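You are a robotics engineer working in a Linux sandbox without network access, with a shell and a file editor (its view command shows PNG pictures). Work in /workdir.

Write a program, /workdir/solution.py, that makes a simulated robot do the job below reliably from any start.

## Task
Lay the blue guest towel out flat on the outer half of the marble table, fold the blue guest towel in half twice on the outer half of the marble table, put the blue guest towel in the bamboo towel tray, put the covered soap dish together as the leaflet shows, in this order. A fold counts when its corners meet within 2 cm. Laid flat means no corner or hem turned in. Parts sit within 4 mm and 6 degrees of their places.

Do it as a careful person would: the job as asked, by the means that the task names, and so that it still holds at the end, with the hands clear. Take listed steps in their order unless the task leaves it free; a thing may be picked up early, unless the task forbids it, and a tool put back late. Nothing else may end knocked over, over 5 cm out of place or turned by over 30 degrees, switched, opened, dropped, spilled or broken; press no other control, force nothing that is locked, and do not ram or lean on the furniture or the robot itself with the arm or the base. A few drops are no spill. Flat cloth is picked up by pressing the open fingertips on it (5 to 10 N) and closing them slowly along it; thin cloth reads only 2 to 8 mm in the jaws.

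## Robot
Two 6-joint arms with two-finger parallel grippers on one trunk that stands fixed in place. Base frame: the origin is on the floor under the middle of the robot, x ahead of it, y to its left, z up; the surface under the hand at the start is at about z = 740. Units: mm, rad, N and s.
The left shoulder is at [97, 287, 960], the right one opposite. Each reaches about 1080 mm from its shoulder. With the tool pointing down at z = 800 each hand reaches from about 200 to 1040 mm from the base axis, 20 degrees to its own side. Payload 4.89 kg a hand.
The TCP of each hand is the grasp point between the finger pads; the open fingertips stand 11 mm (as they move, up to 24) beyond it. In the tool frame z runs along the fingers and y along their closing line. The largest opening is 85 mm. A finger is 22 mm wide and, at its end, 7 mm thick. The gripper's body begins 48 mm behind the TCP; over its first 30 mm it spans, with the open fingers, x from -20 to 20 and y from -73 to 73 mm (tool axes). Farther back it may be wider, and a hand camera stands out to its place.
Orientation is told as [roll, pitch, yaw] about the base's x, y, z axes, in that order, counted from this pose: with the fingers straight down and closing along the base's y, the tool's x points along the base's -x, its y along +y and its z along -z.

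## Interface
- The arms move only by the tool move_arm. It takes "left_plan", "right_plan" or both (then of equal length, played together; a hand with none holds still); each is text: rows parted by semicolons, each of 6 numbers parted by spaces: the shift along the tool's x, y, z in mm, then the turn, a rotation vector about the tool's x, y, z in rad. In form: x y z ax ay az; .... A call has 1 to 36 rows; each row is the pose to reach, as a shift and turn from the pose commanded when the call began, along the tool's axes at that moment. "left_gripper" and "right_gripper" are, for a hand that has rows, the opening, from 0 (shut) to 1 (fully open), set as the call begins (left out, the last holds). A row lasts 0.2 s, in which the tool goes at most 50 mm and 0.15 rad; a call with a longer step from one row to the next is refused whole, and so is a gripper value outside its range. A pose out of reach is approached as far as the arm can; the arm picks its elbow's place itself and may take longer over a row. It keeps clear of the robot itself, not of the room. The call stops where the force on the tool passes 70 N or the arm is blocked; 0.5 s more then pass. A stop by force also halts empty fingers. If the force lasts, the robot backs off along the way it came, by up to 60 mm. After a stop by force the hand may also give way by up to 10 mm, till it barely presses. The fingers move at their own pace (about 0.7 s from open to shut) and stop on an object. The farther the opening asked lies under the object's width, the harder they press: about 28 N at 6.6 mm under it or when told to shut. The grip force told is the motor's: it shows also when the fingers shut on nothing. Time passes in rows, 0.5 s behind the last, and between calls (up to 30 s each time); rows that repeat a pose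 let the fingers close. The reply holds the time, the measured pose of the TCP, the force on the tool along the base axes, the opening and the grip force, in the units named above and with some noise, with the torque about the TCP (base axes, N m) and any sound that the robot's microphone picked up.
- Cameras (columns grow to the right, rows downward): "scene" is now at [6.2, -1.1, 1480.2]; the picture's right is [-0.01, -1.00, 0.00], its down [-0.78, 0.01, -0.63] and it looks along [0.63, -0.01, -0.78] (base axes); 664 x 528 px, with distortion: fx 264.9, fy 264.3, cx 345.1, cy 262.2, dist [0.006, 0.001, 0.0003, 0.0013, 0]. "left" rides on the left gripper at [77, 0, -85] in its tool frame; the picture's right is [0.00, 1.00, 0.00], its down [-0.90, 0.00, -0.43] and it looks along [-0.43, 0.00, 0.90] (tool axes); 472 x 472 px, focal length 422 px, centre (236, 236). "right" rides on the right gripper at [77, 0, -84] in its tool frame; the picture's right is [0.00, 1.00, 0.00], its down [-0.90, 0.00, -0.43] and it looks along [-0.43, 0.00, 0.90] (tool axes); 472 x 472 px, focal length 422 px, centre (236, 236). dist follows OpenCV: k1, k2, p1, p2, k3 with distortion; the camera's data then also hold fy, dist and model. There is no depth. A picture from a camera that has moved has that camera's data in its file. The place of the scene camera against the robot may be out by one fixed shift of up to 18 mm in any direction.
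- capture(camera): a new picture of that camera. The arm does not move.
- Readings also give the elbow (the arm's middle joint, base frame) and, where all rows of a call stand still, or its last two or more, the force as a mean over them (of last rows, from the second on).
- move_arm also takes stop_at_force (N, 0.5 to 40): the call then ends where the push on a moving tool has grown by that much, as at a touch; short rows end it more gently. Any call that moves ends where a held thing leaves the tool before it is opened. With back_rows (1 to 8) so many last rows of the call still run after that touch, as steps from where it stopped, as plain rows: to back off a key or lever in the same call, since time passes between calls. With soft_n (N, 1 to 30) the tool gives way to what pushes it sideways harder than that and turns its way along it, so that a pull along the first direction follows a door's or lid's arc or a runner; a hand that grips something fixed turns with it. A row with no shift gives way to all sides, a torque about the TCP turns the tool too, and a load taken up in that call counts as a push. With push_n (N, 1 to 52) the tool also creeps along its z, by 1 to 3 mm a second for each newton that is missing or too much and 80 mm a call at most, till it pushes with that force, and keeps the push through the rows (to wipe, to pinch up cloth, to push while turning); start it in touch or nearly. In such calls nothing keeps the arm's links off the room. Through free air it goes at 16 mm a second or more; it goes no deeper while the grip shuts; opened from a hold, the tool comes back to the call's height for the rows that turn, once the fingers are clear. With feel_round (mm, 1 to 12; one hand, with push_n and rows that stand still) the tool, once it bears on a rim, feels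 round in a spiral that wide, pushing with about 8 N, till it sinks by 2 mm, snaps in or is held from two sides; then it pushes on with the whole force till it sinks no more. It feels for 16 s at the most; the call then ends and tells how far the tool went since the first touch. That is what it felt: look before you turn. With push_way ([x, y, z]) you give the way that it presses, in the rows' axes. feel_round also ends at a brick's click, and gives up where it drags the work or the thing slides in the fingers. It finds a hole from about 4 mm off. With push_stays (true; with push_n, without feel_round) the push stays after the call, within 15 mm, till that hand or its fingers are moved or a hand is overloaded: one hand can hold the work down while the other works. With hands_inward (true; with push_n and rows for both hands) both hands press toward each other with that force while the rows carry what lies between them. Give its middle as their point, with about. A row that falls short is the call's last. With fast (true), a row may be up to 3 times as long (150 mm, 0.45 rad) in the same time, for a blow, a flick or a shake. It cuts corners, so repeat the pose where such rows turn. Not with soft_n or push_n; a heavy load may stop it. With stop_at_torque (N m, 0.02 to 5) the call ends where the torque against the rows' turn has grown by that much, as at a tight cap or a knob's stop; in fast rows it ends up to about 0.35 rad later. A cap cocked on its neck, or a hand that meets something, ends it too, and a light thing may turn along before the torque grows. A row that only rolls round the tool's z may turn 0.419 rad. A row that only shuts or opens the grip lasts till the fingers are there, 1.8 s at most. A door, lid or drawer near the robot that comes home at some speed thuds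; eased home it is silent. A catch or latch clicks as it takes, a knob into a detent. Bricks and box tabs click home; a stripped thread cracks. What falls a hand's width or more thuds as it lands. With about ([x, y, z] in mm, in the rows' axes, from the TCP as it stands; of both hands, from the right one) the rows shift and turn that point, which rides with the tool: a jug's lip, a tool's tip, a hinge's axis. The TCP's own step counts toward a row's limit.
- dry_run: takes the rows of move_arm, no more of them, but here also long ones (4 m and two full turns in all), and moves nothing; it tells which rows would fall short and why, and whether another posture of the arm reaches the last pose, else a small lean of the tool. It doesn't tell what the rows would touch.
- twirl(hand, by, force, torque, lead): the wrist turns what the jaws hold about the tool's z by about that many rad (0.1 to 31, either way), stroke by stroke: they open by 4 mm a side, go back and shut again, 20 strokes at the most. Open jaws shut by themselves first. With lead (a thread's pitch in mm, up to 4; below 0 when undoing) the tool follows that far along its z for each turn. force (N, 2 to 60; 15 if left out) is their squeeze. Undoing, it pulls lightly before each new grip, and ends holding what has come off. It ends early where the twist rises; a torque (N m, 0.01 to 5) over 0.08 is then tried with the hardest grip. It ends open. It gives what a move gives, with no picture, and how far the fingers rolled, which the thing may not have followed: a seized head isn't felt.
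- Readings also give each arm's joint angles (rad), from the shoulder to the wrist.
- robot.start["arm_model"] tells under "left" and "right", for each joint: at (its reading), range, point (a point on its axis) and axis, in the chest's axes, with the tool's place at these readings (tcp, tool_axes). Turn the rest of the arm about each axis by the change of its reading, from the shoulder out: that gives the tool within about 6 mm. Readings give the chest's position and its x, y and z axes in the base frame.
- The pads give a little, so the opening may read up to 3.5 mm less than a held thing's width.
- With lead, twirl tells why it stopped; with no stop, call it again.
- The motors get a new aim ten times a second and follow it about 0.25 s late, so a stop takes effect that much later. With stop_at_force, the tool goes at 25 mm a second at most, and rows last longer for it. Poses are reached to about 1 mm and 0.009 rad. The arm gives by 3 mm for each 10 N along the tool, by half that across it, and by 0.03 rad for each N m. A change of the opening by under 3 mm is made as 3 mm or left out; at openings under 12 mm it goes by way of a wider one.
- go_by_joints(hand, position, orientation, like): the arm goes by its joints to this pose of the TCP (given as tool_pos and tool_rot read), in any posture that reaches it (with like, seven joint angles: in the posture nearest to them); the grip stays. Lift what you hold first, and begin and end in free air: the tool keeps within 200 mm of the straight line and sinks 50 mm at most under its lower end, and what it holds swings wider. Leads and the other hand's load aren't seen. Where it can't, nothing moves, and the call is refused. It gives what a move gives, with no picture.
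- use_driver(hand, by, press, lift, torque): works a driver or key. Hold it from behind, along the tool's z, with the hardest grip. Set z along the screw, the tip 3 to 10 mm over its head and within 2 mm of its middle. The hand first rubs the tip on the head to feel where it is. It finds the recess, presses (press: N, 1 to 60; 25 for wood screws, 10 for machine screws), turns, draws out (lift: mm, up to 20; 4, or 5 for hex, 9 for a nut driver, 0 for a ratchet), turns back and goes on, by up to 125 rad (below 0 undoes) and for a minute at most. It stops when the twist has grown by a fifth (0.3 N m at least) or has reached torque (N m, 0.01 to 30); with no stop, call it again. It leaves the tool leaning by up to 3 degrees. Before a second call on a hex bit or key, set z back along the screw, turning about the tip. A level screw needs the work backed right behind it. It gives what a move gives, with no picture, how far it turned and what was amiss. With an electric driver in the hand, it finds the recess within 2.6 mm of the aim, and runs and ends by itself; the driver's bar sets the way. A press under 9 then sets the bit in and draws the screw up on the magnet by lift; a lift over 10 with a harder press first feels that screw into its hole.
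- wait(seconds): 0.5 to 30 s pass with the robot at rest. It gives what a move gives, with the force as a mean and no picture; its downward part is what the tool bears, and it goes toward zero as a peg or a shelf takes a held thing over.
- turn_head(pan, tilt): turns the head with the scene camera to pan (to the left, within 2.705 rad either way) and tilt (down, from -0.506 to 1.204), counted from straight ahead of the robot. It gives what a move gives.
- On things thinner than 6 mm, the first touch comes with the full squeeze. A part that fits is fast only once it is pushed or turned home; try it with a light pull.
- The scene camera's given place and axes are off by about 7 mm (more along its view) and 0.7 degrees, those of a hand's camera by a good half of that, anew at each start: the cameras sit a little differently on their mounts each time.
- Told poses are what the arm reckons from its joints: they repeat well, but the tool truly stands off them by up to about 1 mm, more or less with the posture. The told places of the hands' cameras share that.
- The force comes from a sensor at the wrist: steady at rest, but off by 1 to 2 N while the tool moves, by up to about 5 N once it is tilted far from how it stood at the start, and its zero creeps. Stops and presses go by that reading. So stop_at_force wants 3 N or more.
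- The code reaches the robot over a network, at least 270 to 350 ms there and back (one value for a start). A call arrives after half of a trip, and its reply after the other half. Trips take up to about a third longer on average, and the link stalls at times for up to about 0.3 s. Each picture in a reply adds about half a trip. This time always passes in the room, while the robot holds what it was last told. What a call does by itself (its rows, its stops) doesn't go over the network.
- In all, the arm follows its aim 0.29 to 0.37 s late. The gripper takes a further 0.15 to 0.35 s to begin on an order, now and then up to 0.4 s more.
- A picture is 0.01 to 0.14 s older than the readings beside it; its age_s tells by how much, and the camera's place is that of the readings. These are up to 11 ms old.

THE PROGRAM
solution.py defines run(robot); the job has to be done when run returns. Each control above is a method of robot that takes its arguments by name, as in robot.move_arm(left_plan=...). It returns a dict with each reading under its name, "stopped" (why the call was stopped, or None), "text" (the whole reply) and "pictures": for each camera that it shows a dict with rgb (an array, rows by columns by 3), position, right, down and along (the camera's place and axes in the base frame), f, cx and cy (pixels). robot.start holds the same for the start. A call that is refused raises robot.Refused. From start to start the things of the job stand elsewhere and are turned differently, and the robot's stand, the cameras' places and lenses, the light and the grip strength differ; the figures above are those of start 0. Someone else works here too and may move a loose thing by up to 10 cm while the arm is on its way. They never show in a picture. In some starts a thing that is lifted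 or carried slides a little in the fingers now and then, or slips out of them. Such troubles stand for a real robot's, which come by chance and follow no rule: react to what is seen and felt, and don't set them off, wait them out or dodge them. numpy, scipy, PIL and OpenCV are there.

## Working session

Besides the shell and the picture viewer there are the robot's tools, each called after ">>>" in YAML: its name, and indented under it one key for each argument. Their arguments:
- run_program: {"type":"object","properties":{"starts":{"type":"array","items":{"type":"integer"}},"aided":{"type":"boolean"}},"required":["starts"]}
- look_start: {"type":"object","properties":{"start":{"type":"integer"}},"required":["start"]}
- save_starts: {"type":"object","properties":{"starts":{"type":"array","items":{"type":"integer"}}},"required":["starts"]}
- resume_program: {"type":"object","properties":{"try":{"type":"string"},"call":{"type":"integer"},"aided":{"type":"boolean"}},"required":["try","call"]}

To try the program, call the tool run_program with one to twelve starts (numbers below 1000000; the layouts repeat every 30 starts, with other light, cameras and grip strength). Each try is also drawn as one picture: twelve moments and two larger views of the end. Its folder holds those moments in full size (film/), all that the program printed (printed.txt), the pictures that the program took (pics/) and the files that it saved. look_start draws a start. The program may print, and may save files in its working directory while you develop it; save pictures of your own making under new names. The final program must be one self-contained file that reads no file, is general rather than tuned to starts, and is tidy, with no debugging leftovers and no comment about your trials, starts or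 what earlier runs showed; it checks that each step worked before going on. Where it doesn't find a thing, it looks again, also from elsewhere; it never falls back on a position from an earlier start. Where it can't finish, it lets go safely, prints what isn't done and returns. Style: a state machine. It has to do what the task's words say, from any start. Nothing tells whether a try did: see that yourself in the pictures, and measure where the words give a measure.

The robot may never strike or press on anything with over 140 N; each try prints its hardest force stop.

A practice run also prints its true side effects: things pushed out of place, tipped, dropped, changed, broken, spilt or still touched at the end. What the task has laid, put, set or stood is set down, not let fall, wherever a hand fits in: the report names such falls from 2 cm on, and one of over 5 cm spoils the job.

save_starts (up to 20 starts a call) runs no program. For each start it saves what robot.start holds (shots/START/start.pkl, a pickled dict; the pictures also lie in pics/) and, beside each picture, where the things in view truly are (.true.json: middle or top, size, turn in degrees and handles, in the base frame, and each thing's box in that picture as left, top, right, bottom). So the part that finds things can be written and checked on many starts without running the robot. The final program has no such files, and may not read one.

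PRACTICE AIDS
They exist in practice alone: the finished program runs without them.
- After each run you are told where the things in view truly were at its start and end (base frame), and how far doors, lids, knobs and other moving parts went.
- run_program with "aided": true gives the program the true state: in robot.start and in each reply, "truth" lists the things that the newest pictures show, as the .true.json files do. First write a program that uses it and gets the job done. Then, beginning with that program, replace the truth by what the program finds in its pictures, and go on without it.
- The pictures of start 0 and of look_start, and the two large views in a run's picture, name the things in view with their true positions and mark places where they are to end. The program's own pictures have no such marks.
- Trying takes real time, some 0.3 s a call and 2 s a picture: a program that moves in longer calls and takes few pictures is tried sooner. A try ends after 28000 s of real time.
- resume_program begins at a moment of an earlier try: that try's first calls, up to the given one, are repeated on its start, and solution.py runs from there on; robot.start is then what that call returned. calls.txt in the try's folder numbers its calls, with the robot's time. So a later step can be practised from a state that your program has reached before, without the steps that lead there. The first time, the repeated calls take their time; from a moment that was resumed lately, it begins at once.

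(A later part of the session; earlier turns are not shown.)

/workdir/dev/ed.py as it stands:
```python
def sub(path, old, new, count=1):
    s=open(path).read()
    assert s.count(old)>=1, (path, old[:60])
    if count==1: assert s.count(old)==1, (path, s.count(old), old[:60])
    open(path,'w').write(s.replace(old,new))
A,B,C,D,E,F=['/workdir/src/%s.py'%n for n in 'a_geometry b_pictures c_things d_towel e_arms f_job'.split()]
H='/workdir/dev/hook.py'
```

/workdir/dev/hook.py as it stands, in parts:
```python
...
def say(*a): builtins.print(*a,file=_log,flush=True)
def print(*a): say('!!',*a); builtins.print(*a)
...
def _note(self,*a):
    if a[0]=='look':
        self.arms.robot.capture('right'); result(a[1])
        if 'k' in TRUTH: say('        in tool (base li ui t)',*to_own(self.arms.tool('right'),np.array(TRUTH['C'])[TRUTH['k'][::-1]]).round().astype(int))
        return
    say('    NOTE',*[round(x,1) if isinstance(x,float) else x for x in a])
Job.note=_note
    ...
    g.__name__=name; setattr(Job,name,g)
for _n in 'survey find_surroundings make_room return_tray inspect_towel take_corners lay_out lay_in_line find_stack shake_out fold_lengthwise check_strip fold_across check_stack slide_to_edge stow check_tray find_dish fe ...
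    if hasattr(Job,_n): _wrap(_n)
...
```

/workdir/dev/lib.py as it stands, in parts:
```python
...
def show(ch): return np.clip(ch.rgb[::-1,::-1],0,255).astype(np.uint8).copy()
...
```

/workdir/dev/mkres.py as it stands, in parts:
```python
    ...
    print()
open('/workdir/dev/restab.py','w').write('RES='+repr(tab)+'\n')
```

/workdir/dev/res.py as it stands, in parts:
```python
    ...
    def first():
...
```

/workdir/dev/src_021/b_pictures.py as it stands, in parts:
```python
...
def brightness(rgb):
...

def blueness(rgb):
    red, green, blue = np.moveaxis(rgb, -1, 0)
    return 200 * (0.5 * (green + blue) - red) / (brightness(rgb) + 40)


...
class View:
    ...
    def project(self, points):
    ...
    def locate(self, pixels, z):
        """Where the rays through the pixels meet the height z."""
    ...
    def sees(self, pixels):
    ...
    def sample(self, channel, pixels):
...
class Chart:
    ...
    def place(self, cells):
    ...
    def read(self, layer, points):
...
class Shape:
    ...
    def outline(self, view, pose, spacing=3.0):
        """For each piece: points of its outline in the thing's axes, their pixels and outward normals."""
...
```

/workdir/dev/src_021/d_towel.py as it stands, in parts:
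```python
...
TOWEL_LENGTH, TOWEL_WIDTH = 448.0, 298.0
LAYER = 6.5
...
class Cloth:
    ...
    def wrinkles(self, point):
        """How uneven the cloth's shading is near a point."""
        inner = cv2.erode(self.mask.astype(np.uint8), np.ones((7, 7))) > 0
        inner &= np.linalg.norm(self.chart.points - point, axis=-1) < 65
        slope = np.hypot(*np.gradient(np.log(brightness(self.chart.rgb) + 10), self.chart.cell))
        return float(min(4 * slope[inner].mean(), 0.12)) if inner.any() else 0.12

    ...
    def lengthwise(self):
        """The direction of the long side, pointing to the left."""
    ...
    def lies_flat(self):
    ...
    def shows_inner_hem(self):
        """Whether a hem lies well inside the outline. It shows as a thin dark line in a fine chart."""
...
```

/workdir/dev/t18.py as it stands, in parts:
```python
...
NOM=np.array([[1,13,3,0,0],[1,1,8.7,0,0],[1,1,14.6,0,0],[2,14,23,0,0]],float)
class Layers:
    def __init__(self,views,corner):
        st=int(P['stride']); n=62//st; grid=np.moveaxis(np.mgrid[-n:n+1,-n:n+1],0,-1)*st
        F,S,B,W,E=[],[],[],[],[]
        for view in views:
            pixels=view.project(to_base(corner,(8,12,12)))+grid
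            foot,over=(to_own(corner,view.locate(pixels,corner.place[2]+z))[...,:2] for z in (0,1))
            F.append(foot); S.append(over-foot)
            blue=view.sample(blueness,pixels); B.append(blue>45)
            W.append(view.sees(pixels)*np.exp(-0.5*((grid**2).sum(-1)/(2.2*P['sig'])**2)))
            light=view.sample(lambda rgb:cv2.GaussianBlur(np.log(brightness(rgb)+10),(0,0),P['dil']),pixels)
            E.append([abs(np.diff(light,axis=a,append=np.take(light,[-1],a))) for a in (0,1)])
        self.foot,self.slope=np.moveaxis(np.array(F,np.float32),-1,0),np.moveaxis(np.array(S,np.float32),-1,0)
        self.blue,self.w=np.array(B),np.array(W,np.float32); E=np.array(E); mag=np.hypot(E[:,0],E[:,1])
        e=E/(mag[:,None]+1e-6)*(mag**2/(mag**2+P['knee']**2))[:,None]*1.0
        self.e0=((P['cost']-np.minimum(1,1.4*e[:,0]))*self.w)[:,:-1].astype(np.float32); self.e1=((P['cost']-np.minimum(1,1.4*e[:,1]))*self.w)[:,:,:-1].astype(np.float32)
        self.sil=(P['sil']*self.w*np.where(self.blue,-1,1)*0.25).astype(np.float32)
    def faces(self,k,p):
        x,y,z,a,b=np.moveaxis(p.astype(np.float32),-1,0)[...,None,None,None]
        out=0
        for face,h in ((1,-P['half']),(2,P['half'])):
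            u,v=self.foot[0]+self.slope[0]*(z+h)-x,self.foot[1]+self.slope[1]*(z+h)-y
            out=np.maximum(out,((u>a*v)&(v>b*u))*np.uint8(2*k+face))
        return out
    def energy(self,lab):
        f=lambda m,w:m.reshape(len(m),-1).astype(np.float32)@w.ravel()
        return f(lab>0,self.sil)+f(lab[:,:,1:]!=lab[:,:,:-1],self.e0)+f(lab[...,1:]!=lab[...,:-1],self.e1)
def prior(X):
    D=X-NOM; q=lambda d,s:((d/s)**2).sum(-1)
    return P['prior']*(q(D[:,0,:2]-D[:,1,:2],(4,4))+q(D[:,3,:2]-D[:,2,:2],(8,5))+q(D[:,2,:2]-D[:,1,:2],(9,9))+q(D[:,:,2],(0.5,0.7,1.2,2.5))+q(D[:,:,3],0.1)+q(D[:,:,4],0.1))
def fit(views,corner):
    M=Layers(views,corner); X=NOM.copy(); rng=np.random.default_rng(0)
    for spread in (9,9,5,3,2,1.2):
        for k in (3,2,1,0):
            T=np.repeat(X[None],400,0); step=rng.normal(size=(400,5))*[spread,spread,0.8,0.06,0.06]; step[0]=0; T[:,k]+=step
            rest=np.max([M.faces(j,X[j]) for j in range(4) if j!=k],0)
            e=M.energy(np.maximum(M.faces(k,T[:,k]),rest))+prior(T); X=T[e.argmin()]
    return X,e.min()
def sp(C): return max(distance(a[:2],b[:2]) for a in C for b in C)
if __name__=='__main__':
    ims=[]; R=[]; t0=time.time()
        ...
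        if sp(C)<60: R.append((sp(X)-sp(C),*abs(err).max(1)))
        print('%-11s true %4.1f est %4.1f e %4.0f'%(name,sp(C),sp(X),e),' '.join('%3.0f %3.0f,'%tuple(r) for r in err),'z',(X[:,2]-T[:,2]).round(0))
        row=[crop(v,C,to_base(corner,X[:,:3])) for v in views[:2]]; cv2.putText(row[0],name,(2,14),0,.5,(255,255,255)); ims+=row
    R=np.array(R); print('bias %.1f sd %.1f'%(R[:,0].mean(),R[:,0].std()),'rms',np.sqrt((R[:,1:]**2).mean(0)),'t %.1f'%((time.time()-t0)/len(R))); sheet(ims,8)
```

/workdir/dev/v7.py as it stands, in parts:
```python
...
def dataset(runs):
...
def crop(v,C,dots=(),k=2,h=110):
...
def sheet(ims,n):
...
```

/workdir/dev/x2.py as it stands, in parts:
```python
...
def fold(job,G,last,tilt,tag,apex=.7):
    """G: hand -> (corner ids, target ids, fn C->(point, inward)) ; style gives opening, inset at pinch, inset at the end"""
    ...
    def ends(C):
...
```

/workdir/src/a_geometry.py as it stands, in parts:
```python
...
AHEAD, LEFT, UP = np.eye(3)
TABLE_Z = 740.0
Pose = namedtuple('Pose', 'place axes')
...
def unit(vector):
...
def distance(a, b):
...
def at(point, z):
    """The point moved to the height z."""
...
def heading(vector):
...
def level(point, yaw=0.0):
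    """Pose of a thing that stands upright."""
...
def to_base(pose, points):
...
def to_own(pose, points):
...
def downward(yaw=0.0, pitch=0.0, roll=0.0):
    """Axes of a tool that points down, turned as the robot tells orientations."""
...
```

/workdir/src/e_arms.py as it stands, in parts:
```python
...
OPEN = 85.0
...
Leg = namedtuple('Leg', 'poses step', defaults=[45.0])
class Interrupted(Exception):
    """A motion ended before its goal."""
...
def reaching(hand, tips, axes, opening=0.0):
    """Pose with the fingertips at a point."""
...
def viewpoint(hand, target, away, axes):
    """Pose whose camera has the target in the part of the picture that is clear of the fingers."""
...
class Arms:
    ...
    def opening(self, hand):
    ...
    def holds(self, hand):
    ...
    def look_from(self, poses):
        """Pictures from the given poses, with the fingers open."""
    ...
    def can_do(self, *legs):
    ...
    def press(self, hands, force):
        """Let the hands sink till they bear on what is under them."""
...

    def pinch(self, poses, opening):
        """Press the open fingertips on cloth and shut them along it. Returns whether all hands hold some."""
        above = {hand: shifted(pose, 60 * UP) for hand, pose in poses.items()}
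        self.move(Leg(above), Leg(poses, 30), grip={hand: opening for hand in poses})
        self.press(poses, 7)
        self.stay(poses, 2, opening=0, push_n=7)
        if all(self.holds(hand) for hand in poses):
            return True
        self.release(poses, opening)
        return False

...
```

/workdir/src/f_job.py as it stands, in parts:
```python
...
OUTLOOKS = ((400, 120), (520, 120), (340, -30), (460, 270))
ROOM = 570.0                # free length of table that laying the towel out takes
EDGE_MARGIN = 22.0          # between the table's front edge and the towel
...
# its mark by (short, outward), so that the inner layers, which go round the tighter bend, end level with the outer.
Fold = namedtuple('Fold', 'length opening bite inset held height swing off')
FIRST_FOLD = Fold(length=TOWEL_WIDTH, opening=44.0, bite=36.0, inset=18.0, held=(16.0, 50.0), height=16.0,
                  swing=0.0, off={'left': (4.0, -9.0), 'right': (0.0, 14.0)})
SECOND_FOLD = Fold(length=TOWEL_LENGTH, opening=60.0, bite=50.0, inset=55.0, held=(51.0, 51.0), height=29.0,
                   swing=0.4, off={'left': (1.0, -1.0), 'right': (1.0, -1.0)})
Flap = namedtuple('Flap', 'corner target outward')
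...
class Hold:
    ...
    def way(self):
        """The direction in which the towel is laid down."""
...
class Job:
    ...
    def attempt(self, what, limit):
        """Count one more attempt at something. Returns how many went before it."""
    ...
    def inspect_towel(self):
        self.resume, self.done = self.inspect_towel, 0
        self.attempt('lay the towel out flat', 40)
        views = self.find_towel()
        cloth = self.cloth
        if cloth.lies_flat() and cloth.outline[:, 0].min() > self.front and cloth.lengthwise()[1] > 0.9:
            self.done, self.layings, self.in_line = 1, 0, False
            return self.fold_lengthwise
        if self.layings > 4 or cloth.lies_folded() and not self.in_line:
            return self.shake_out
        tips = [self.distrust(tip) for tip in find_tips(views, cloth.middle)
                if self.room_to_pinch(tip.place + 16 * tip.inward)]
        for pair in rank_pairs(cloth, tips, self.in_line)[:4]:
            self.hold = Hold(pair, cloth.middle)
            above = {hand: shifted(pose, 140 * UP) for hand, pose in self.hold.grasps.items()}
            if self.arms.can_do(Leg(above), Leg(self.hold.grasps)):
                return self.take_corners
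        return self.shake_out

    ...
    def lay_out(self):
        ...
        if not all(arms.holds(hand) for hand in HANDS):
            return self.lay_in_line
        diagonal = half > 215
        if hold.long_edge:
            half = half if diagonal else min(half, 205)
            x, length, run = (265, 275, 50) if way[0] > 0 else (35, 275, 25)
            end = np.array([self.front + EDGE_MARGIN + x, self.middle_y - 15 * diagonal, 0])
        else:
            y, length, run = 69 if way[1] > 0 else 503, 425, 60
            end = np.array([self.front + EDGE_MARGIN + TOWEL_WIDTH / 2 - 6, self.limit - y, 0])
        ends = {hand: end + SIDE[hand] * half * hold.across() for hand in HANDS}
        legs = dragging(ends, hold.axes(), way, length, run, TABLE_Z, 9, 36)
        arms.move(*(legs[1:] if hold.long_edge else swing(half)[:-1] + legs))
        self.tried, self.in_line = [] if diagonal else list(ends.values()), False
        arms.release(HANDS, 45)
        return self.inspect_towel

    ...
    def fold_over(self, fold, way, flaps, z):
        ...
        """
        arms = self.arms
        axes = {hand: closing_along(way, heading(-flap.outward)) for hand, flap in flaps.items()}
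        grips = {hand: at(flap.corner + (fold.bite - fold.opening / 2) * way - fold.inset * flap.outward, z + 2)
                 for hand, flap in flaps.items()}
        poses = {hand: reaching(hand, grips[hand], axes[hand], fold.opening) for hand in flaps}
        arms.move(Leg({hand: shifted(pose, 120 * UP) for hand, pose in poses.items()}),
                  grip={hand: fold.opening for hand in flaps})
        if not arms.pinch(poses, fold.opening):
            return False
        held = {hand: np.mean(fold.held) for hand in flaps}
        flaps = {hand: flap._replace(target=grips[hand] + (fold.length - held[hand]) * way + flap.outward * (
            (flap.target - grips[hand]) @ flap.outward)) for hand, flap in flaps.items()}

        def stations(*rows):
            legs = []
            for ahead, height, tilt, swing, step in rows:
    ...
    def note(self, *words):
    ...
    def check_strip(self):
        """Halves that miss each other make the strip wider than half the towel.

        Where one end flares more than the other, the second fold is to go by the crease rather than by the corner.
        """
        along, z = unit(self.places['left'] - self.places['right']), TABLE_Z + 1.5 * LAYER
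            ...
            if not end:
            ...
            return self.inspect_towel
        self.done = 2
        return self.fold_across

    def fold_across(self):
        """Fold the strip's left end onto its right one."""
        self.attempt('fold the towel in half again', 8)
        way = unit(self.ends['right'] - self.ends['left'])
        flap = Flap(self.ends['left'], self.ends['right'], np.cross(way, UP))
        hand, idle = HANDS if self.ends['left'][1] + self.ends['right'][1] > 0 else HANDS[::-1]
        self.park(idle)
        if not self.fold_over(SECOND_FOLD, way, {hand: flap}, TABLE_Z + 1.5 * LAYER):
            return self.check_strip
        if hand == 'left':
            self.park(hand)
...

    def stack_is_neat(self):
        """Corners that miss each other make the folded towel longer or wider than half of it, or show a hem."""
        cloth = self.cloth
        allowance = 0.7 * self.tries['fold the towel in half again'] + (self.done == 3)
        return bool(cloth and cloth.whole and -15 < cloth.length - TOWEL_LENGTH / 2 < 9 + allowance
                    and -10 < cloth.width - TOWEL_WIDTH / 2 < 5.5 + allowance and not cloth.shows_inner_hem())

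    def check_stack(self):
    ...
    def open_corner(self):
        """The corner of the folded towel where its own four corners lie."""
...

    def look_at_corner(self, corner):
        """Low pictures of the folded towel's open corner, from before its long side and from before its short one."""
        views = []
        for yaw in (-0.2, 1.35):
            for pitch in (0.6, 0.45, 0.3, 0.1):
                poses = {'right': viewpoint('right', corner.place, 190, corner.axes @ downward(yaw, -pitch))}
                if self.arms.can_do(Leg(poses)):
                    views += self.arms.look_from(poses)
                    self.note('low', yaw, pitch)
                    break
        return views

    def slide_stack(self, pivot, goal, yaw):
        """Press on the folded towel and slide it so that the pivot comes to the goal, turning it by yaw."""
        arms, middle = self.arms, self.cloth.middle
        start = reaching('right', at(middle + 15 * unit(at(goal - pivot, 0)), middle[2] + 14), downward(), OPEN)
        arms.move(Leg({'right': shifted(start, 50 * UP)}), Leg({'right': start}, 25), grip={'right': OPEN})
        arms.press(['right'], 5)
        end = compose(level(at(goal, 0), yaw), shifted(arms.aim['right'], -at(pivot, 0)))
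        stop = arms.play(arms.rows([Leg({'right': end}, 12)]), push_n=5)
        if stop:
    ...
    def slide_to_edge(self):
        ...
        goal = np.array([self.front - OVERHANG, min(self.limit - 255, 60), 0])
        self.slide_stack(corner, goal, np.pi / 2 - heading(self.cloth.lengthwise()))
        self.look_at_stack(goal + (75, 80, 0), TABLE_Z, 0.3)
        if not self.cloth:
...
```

```bash
cd /workdir; grep -B1 -h "neat False" runs/025_*/log.txt | grep -v "^--" | head; grep -h "stack 2" runs/025_*/log.txt | tr '\n' ' '; python3 - <<'EOF'
import sys; sys.path.insert(0,'/workdir/dev')
from ed import *
sub(B,'''def blueness(rgb):''','''def shading(rgb):
    return np.log(brightness(rgb) + 10)


def blueness(rgb):''')
sub(D,"np.gradient(np.log(brightness(self.chart.rgb) + 10), self.chart.cell)","np.gradient(shading(self.chart.rgb), self.chart.cell)")
s=open(D).read()
s+='''

class Layers:
    """The open corner of the folded towel in close pictures, explained as four slabs, the lowest first.

    A slab is given by x, y, z of its tip and the slants of its two hems, in axes that run inward from the corner.
    """
    USUAL = np.array([(2, 12, 3, 0, 0), (2, 0, 9, 0, 0), (2, 1, 14.8, 0, 0), (2, 14, 23, 0, 0)])
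    THICKNESS = 4.8

    def __init__(self, views, corner):
        grid = 2 * np.moveaxis(np.mgrid[-31:32, -31:32], 0, -1)
        windows = [(view, view.project(to_base(corner, (8, 12, 12))) + grid) for view in views]
        self.foot, over = (np.array([to_own(corner, view.locate(pixels, corner.place[2] + z))
                                     for view, pixels in windows], np.float32) for z in (0, 1))
        self.slope = over - self.foot
        weight = np.array([view.sees(pixels) for view, pixels in windows]) * np.exp(-(grid ** 2).sum(-1) / 3500)
        blue = np.array([view.sample(blueness, pixels) > 45 for view, pixels in windows])
        light = np.array([view.sample(shading, pixels) for view, pixels in windows])
        steps = np.array([abs(np.roll(light, -1, axis) - light) for axis in (1, 2)])
        edges = np.minimum(1.4 * steps * np.hypot(*steps) / ((steps ** 2).sum(0) + 0.12 ** 2), 1)
        self.costs = weight * np.array([0.25 - 0.5 * blue, *(0.35 - edges)])

    def faces(self, index, slabs):
        """For each of some trial slabs, its pixels numbered by the face that they show."""
        x, y, z, slant_x, slant_y = slabs.T.astype(np.float32)[..., None, None, None]
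        faces = 0
        for face, height in ((1, z - self.THICKNESS / 2), (2, z + self.THICKNESS / 2)):
            u, v = (self.foot[..., axis] + self.slope[..., axis] * height - tip for axis, tip in enumerate((x, y)))
            faces = np.maximum(faces, ((u > slant_x * v) & (v > slant_y * u)) * np.uint8(2 * index + face))
        return faces

    def misfit(self, faces):
        """Slabs are to cover what is blue, and their faces are to part where the picture has edges."""
        covered, down, across = self.costs
        terms = ((faces > 0, covered), (faces[:, :, 1:] != faces[:, :, :-1], down[:, :-1]),
                 (faces[..., 1:] != faces[..., :-1], across[..., :-1]))
        return sum(np.tensordot(where.astype(np.float32), cost.astype(np.float32), 3) for where, cost in terms)

    def oddness(self, stacks):
        off = stacks - self.USUAL
        terms = (np.diff(off[..., :2], axis=1) / ((4, 5), (9, 9), (8, 5)), off[..., 2] / (0.5, 1, 1.5, 2.5),
                 off[..., 3:] / 0.1)
        return sum((term ** 2).reshape(len(off), -1).sum(1) for term in terms)

    def tips(self):
        """Where the four tips lie, by a search that moves one slab at a time in ever smaller steps."""
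        slabs, scatter = self.USUAL, np.random.default_rng(0)
        for step in (12, 12, 8, 5, 3, 2, 1.2):
            for index in (3, 2, 1, 0):
                trials = np.tile(slabs, (400, 1, 1))
                trials[1:, index] += scatter.normal(0, (step, step, 0.8, 0.06, 0.06), (399, 5))
                rest = np.max([self.faces(other, slabs[[other]]) for other in range(4) if other != index], 0)
                faces = np.maximum(self.faces(index, trials[:, index]), rest)
                slabs = trials[np.argmin(self.misfit(faces) + 3 * self.oddness(trials))]
        return slabs[:, :2]

    def spread(self):
        tips = self.tips()
        return float(np.linalg.norm(tips[:, None] - tips, axis=-1).max())
'''
open(D,'w').write(s)

sub(F,'''        """Corners that miss each other make the folded towel longer or wider than half of it, or show a hem."""
        cloth = self.cloth
        allowance = 0.7 * self.tries['fold the towel in half again'] + (self.done == 3)
        return bool(cloth and cloth.whole and -15 < cloth.length - TOWEL_LENGTH / 2 < 9 + allowance
                    and -10 < cloth.width - TOWEL_WIDTH / 2 < 5.5 + allowance and not cloth.shows_inner_hem())
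''','''        """Whether the folded towel has half its length and width, and its four corners are seen to meet."""
        cloth = self.cloth
        if not (cloth and cloth.whole and -15 < cloth.length - TOWEL_LENGTH / 2 < 17
                and -10 < cloth.width - TOWEL_WIDTH / 2 < 17) or cloth.shows_inner_hem():
            return False
        corner = level(at(self.open_corner(), cloth.middle[2] - 2 * LAYER), heading(cloth.lengthwise()) - np.pi / 2)
        spread = Layers(self.look_at_corner(corner), corner).spread()
        self.note('spread', spread, corner)
        return spread < CORNERS_MEET - 0.8 + 0.4 * self.tries['fold the towel in half again']
''')
s=open(F).read(); i=s.index('    def look_at_corner(self'); j=s.index('    def slide_stack(self')
s=s[:i]+s[j:]
s=s.replace('''    def stack_is_neat(self):''','''    def look_at_corner(self, corner):
        """Close pictures of the folded towel's open corner: from before its long side, above, and beside it."""
        views = []
        for yaw, pitch in ((-0.2, -0.6), (0.6, 0.2), (1.35, -0.6)):
            for rise in (0, 0.15, 0.3, 0.5):
                axes = corner.axes @ downward(yaw, pitch + rise)
                poses = {'right': viewpoint('right', to_base(corner, (6, 8, 12)), 190, axes)}
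                if self.arms.can_do(Leg(poses)):
                    views += self.arms.look_from(poses)
                    break
        if not views:
            raise Interrupted('cannot get near the corners of the towel')
        return views

    def stack_is_neat(self):''')
open(F,'w').write(s)
sub(F,"ROOM = 570.0 ","CORNERS_MEET = 20.0\nROOM = 578.0 ")
sub(F,"y, length, run = 69 if way[1] > 0 else 503, 425, 60","y, length, run = 78 if way[1] > 0 else 508, 425, 60")
sub(F,'''        if cloth.lies_flat() and cloth.outline[:, 0].min() > self.front and cloth.lengthwise()[1] > 0.9:
''','''        on_table = cloth.outline[:, 0].min() > self.front and cloth.outline[:, 1].max() < self.limit + 3
        if cloth.lies_flat() and on_table and cloth.lengthwise()[1] > 0.9:
''')
# least thickness
sub(F,"'length opening bite inset held height swing off'","'length opening least bite inset held height swing off'")
sub(F,'''FIRST_FOLD = Fold(length=TOWEL_WIDTH, opening=44.0, bite=36.0, inset=18.0, held=(16.0, 50.0), height=16.0,
                  swing=0.0,''','''FIRST_FOLD = Fold(length=TOWEL_WIDTH, opening=44.0, least=1.2, bite=36.0, inset=18.0, held=(16.0, 50.0),
                  height=16.0, swing=0.0,''')
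sub(F,'''SECOND_FOLD = Fold(length=TOWEL_LENGTH, opening=60.0, bite=50.0, inset=55.0, held=(51.0, 51.0), height=29.0,
                   swing=0.4,''','''SECOND_FOLD = Fold(length=TOWEL_LENGTH, opening=60.0, least=5.6, bite=50.0, inset=55.0, held=(51.0, 51.0),
                   height=29.0, swing=0.4,''')
sub(F,"if not arms.pinch(poses, fold.opening):","if not arms.pinch(poses, fold.opening, fold.least):")
sub(E,'''    def pinch(self, poses, opening):
        """Press the open fingertips on cloth and shut them along it. Returns whether all hands hold some."""''','''    def pinch(self, poses, opening, least=1.2):
        """Press the open fingertips on cloth and shut them along it. Returns whether all hands hold enough."""''')
sub(E,"        if all(self.holds(hand) for hand in poses):\n","        if all(self.opening(hand) > least for hand in poses):\n")
# sliding
sub(F,'''    def slide_stack(self, pivot, goal, yaw):
        """Press on the folded towel and slide it so that the pivot comes to the goal, turning it by yaw."""
        arms, middle = self.arms, self.cloth.middle
        start = reaching('right', at(middle + 15 * unit(at(goal - pivot, 0)), middle[2] + 14), downward(), OPEN)
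''','''    def slide_towel(self, spot, pivot, goal, yaw=0.0):
        """Press on a spot of the folded towel and slide it so that the pivot comes to the goal, turning it by yaw."""
        arms, start = self.arms, reaching('right', spot, downward(), OPEN)
''')
sub(F,"arms.press(['right'], 5)","arms.press(['right'], 8)")
sub(F,"12)]), push_n=5)","12)]), push_n=8)")
sub(F,'''        self.slide_stack(corner, goal, np.pi / 2 - heading(self.cloth.lengthwise()))
''','''        spot = at(self.cloth.middle + 15 * unit(at(goal - corner, 0)), TABLE_Z + 4 * LAYER)
        self.slide_towel(spot, corner, goal, np.pi / 2 - heading(self.cloth.lengthwise()))
''')
sub(F,'''        self.done = 2
        return self.fold_across
''','''        self.done = 2
        return self.fold_across if self.ends['left'][1] < self.limit - 22 else self.draw_strip_aside

    def draw_strip_aside(self):
        """Make room for a finger between the strip's left end and the soap things."""
        self.attempt('draw the towel clear of the soap things', 6)
        along = unit(self.ends['left'] - self.ends['right'])
        shift = (self.limit - 40 - self.ends['left'][1]) * along
        spot = at(self.ends['right'] + 90 * along + TOWEL_WIDTH / 4 * np.cross(along, UP), TABLE_Z + 2.5 * LAYER)
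        self.slide_towel(spot, spot, spot + shift)
        self.places = {hand: place + shift for hand, place in self.places.items()}
        return self.check_strip
''')
sub(H,"check_strip fold_across","check_strip draw_strip_aside fold_across")
sub(H,'''    say('    NOTE',*[round''','''    if a[0]=='spread':
        E=[e for e in LOG[-3:] if e['tag']=='check_stack' and 'corner' not in e]; c=a[2]; cal=self.arms.calibration['right']; tray=c.place[2]>743
        for e in E: e['corner']=((to_base(c,(6,8,12)),c.axes),c.place[2],'tray' if tray else 'F2',tuple(cal.mount),cal.gains)
        say('    SPREAD est %.1f true %.1f views %d'%(a[1],spread(np.array(TRUTH['C'])) if 'C' in TRUTH else -1,len(E))); return
    say('    NOTE',*[round''')
EOF
cd dev; cat > t19.py <<'EOF'
from v7 import *
def sp(C): return max(distance(a[:2],b[:2]) for a in C for b in C)
ims=[]; R=[]; t0=time.time()
for name,views,c,floor,C in dataset(sys.argv[1]):
    corner=Pose(at(to_base(c,(-6,-8,0)),floor),c.axes)
    X=Layers(views,corner).tips(); T=to_own(corner,C); err=X-T[:,:2]; err-=np.median(err,0)
    if sp(C)<60: R.append((sp(X)-sp(C),*abs(err).max(1)))
    if len(sys.argv)>2: print('%-11s true %4.1f est %4.1f'%(name,sp(C),sp(X)),' '.join('%3.0f %3.0f,'%tuple(r) for r in err),'|',' '.join('%3.0f %3.0f %2.0f,'%tuple(r) for r in T))
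    row=[crop(v,C,to_base(corner,np.c_[X,T[:,2]])) for v in views]; cv2.putText(row[0],name,(2,14),0,.5,(255,255,255)); ims+=row+[row[0]*0]*(3-len(row))
R=np.array(R); print('bias %.1f sd %.1f'%(R[:,0].mean(),R[:,0].std()),'rms',np.sqrt((R[:,1:]**2).mean(0)),'t %.1f'%((time.time()-t0)/len(R))); sheet(ims,9)
EOF
python3 t19.py 025 v; cd ..; python3 dev/mkres.py 025
```

```text
check_stack (call 74)
    neat False
check_stack (call 70)
    neat False
check_stack (call 71)
    neat False
    stack 229.7 152.8 True     stack 229.6 151.0 True     stack 282.9 185.7 True     stack 229.0 153.9 True     stack 228.9 154.7 True     stack 228.8 153.3 True     stack 227.9 156.8 True     stack 228.6 149.8 True     stack 229.0 150.0 True     stack 231.2 150.3 True     stack 225.0 152.0 True     stack 229.2 150.1 True     stack 231.2 145.6 True     stack 227.8 151.5 True     stack 228.0 150.0 True     stack 229.7 155.4 True     stack 225.2 153.7 True     stack 229.1 151.3 True     stack 227.5 156.3 True     stack 225.6 154.9 True     stack 233.4 152.3 True     stack 230.6 148.3 True 025:30F2    true 13.0 est 13.0   0  -0,   0   1,  -0  -1,  -1   0, |   7  10  3,   6  -2  9,  -0   0 15,   5  11 22,
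025:30tray  true 14.6 est 14.5   1   0,  -1  -0,   0  -0,  -0   0, |   3  17  3,   6   3  8,   0   3 14,   3  16 21,
025:32F2    true 151.4 est 16.0  38 -134,  -8  -3,   7  13,  -7   3, | -44 144 -26,   3   5  3,   0  -1 11,  14   9 15,
025:35F2    true 13.2 est 13.1   0  -4,   1   0,  -0  -0,  -0   0, |   5   7  3,   2  -1 10,  -1  -1 16,  -1  12 23,
025:35tray  true 19.7 est 18.6   0  -0,  -0   1,  -3  -0,   0   0, |  10   5  3,   9  -4  9,  13   0 17,   0  14 26,
025:36F2    true 15.8 est 16.1  -1  -1,   2   0,  -1   0,   1  -0, |   5   5  3,   4  -2 10,   1   2 14,  -0  13 24,
025:36tray  true 18.0 est 17.2  -0  -0,  -1   0,   0   0,   0  -0, |   2   3  3,   6  -5  7,   3   1 13,  -2  11 20,
025:38F2    true 13.0 est 15.9  -1   4,   1   0,   1  -2,  -1  -0, |   3  10  3,   0  -0  8,  -1  -0 14,   1  13 24,
025:38tray  true 16.1 est 16.3   1   0,  -1  -1,  -0  -0,   0   0, |  -2  13  3,  -0   4  9,  -1   2 15,  -3  18 23,
025:39F2    true 18.1 est 16.2  -0  -1,   0   1,   1   1,  -0  -1, |   5  16  3,   6  -2  9,  -1   6 12,   5  16 20,
025:39tray  true 19.2 est 18.2   3  -0,  -1  -0,  -0   0,   0   0, |  -1  17  3,   8  -0  9,   1   6 11,   3  17 21,
025:40F2    true 19.6 est 17.5  -1  -1,  -0   2,   0   1,   0  -1, |   2  15  3,   3  -1 11,   1   2 17,   8  18 29,
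025:40tray  true 15.0 est 14.8   0   1,  -1   0,   0  -0,  -0  -0, |  -1  15  3,   3   1 10,   1   2 16,   2  16 25,
025:41F2    true 18.7 est 19.5  -1   5,   1  -1,  -1  -0,   1   0, |   7   9  3,   1   2  9,   2   1 15,   6  19 25,
025:41tray  true 17.0 est 17.3  -1   5,   0  -1,  -0   0,   1  -0, |   7   9  3,   3   3  9,   3   4 15,   3  20 25,
025:53F2    true 15.1 est 14.3  -1  -0,   1   1,  -1  -0,   1   0, |  -1  11  3,  -3  -1 12,   3   1 17,  -1  14 24,
025:53tray  true 15.3 est 13.2  -0  -0,   0   0,  -1   2,   1  -1, |   2   7  3,   0  -2  9,   6  -0 15,  -2  12 22,
025:54F2    true 13.6 est 13.9  -0  -1,   0  -0,   1   0,  -1   0, |   1  14  3,  -1   2 10,   0   2 18,   3  15 24,
025:55F2    true 12.4 est 10.2   0  -5,   0   0,  -0   1,  -1  -0, |   3  13  3,  -0   1  9,   4   1 15,   0  11 23,
025:55tray  true 12.8 est 12.1   0   3,  -0  -1,  -0   1,   0  -1, |   5   7  3,   1  -0  8,   6  -1 14,  -2   9 21,
025:56F2    true 16.1 est 14.6  -1  -2,   1  -0,  -0   0,   0   1, |  -2  17  3,  -4   1  7,  -3   1 13,   1  14 22,
025:56tray  true 18.7 est 13.9   2  -5,  -1   0,  -1  -0,   1   1, |  -3  23  3,   1   5  8,   1   5 14,  -0  18 22,
bias -0.7 sd 1.5 rms [2.68 0.98 1.04 0.68] t 2.5
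F2 025_start30 80 145.0 | F1 025_start30 53 98.0 | 
F1 025_start32 55 103.6 | 
F2 025_start35 82 155.8 | F1 025_start35 54 103.4 | 
F2 025_start36 81 145.3 | F1 025_start36 53 93.8 | 
F2 025_start38 81 143.4 | F1 025_start38 53 91.7 | 
F2 025_start39 82 154.7 | F1 025_start39 55 103.1 | 
F2 025_start40 99 190.2 | F1 025_start40 71 142.8 | 
F2 025_start41 81 149.2 | F1 025_start41 54 99.9 | 
F2 025_start53 80 140.9 | F1 025_start53 53 93.2 | 
F2 025_start54 85 151.8 | F1 025_start54 56 100.0 | 
F2 025_start55 81 152.0 | F1 025_start55 54 101.7 | 
F2 025_start56 85 159.9 | F1 025_start56 54 105.9 | 
```

```bash
cd /workdir && ls && wc -l src/*.py && cat dev/build.sh && cat dev/x9.py && cat dev/res.py && cat dev/var.py
```

```text
__pycache__
dev
pics
runs
shots
sim
solution.py
src
start0
  125 src/a_geometry.py
  289 src/b_pictures.py
  105 src/c_things.py
  226 src/d_towel.py
  232 src/e_arms.py
  922 src/f_job.py
 1899 total
#!/bin/sh
cd /workdir
if [ "$1" = final ]; then cat src/?_*.py | python3 -c "
import sys,re
s=sys.stdin.read(); s=re.sub(r' *self\.note\(.*\n','',s); s=s.replace('    def note(self, *words):\n        pass\n\n',''); assert 'note(' not in s; sys.stdout.write(s)" > solution.py; else cat src/?_*.py dev/hook.py dev/ids.py "$@" > solution.py; fi
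python3 -m py_compile solution.py && wc -l solution.py
def ROUTE(job,name,out):
    if name=='return_tray' and out==job.find_dish: job.look_at_stack(job.tray.place,TRAY_FLOOR); result('end')
    if name=='stow' and job.cloth: say('    in tray',to_own(job.tray,job.cloth.box.place))
    return out
def SETUP(job,robot):
    t=robot.start['t']; k=min(RES,key=lambda k:abs(float(k)-t)+1e-3*distance(RES[k][7][:2],robot.start['right_tool_pos'][:2]))
    name,tag,job.front,job.limit,xy,yaw,C,mid=RES[k]; say('start',name,tag,VARIANT,k,t)
    job.middle_y=job.limit-45-TOWEL_LENGTH/2; job.tray=job.tray_home=level((*xy,TABLE_Z),np.radians(yaw%180))
    job.tries['fold the towel in half again']=1
    for h in HANDS: job.arms.grip[h]=job.arms.opening(h)
    C=np.array(C); TRUTH['C']=C.tolist(); TRUTH['k']=list(np.argsort(-C[:,2]))
    def first():
        if tag=='F2':
            result('F2'); job.look_at_stack(np.array(mid),TABLE_Z); job.sight_tray(); return job.slide_to_edge
        if tag=='end':
            job.look_at_stack(np.array(mid),TRAY_FLOOR); result('stow'); return AT_END(job)
        if tag=='F1':
            lo=np.argsort(C[:,1]); R,Lf=sorted(lo[:2],key=lambda i:C[i,2]),sorted(lo[2:],key=lambda i:C[i,2]); TRUTH['k']=[Lf[0],Lf[1],R[1],R[0]]
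            along=unit(at(C[Lf[0]]-C[R[0]],0)); job.places={h:at(C[c[0]],TABLE_Z+LAYER)-95*np.cross(UP,along) for h,c in (('left',Lf),('right',R))}
            return job.check_strip
    job.survey=first
def AT_END(job): return None
def ROUTE(job,name,out):
    if name=='stow':
        if job.cloth: say('    in tray',to_own(job.tray,job.cloth.box.place))
        return AT_END(job)
    return out
VARIANT='oh29'; OVERHANG=29.0
def AT_END(job):
    a=job.arms; c=at(job.open_corner(),TRAY_FLOOR+12)+(8,8,0); a.robot.state='corner'
    for yaw,tilt,away in ((0,0.1,190),(0,0.85,190),(0.8,0.8,190),(1.57,0.85,190),(-1.57,0.95,190),(2.6,0.95,190),(-2.5,0.95,190)):
        axes=turn(yaw*UP)@downward(0,0.445-0.17-tilt)
        p=viewpoint('right',c,away,axes)
        if not a.can_do(Leg({'right':p})): say('cannot',yaw,tilt); continue
        try: a.look_from({'right':p}); say('view',yaw,tilt)
        except Interrupted as e: say('stop',e)
```

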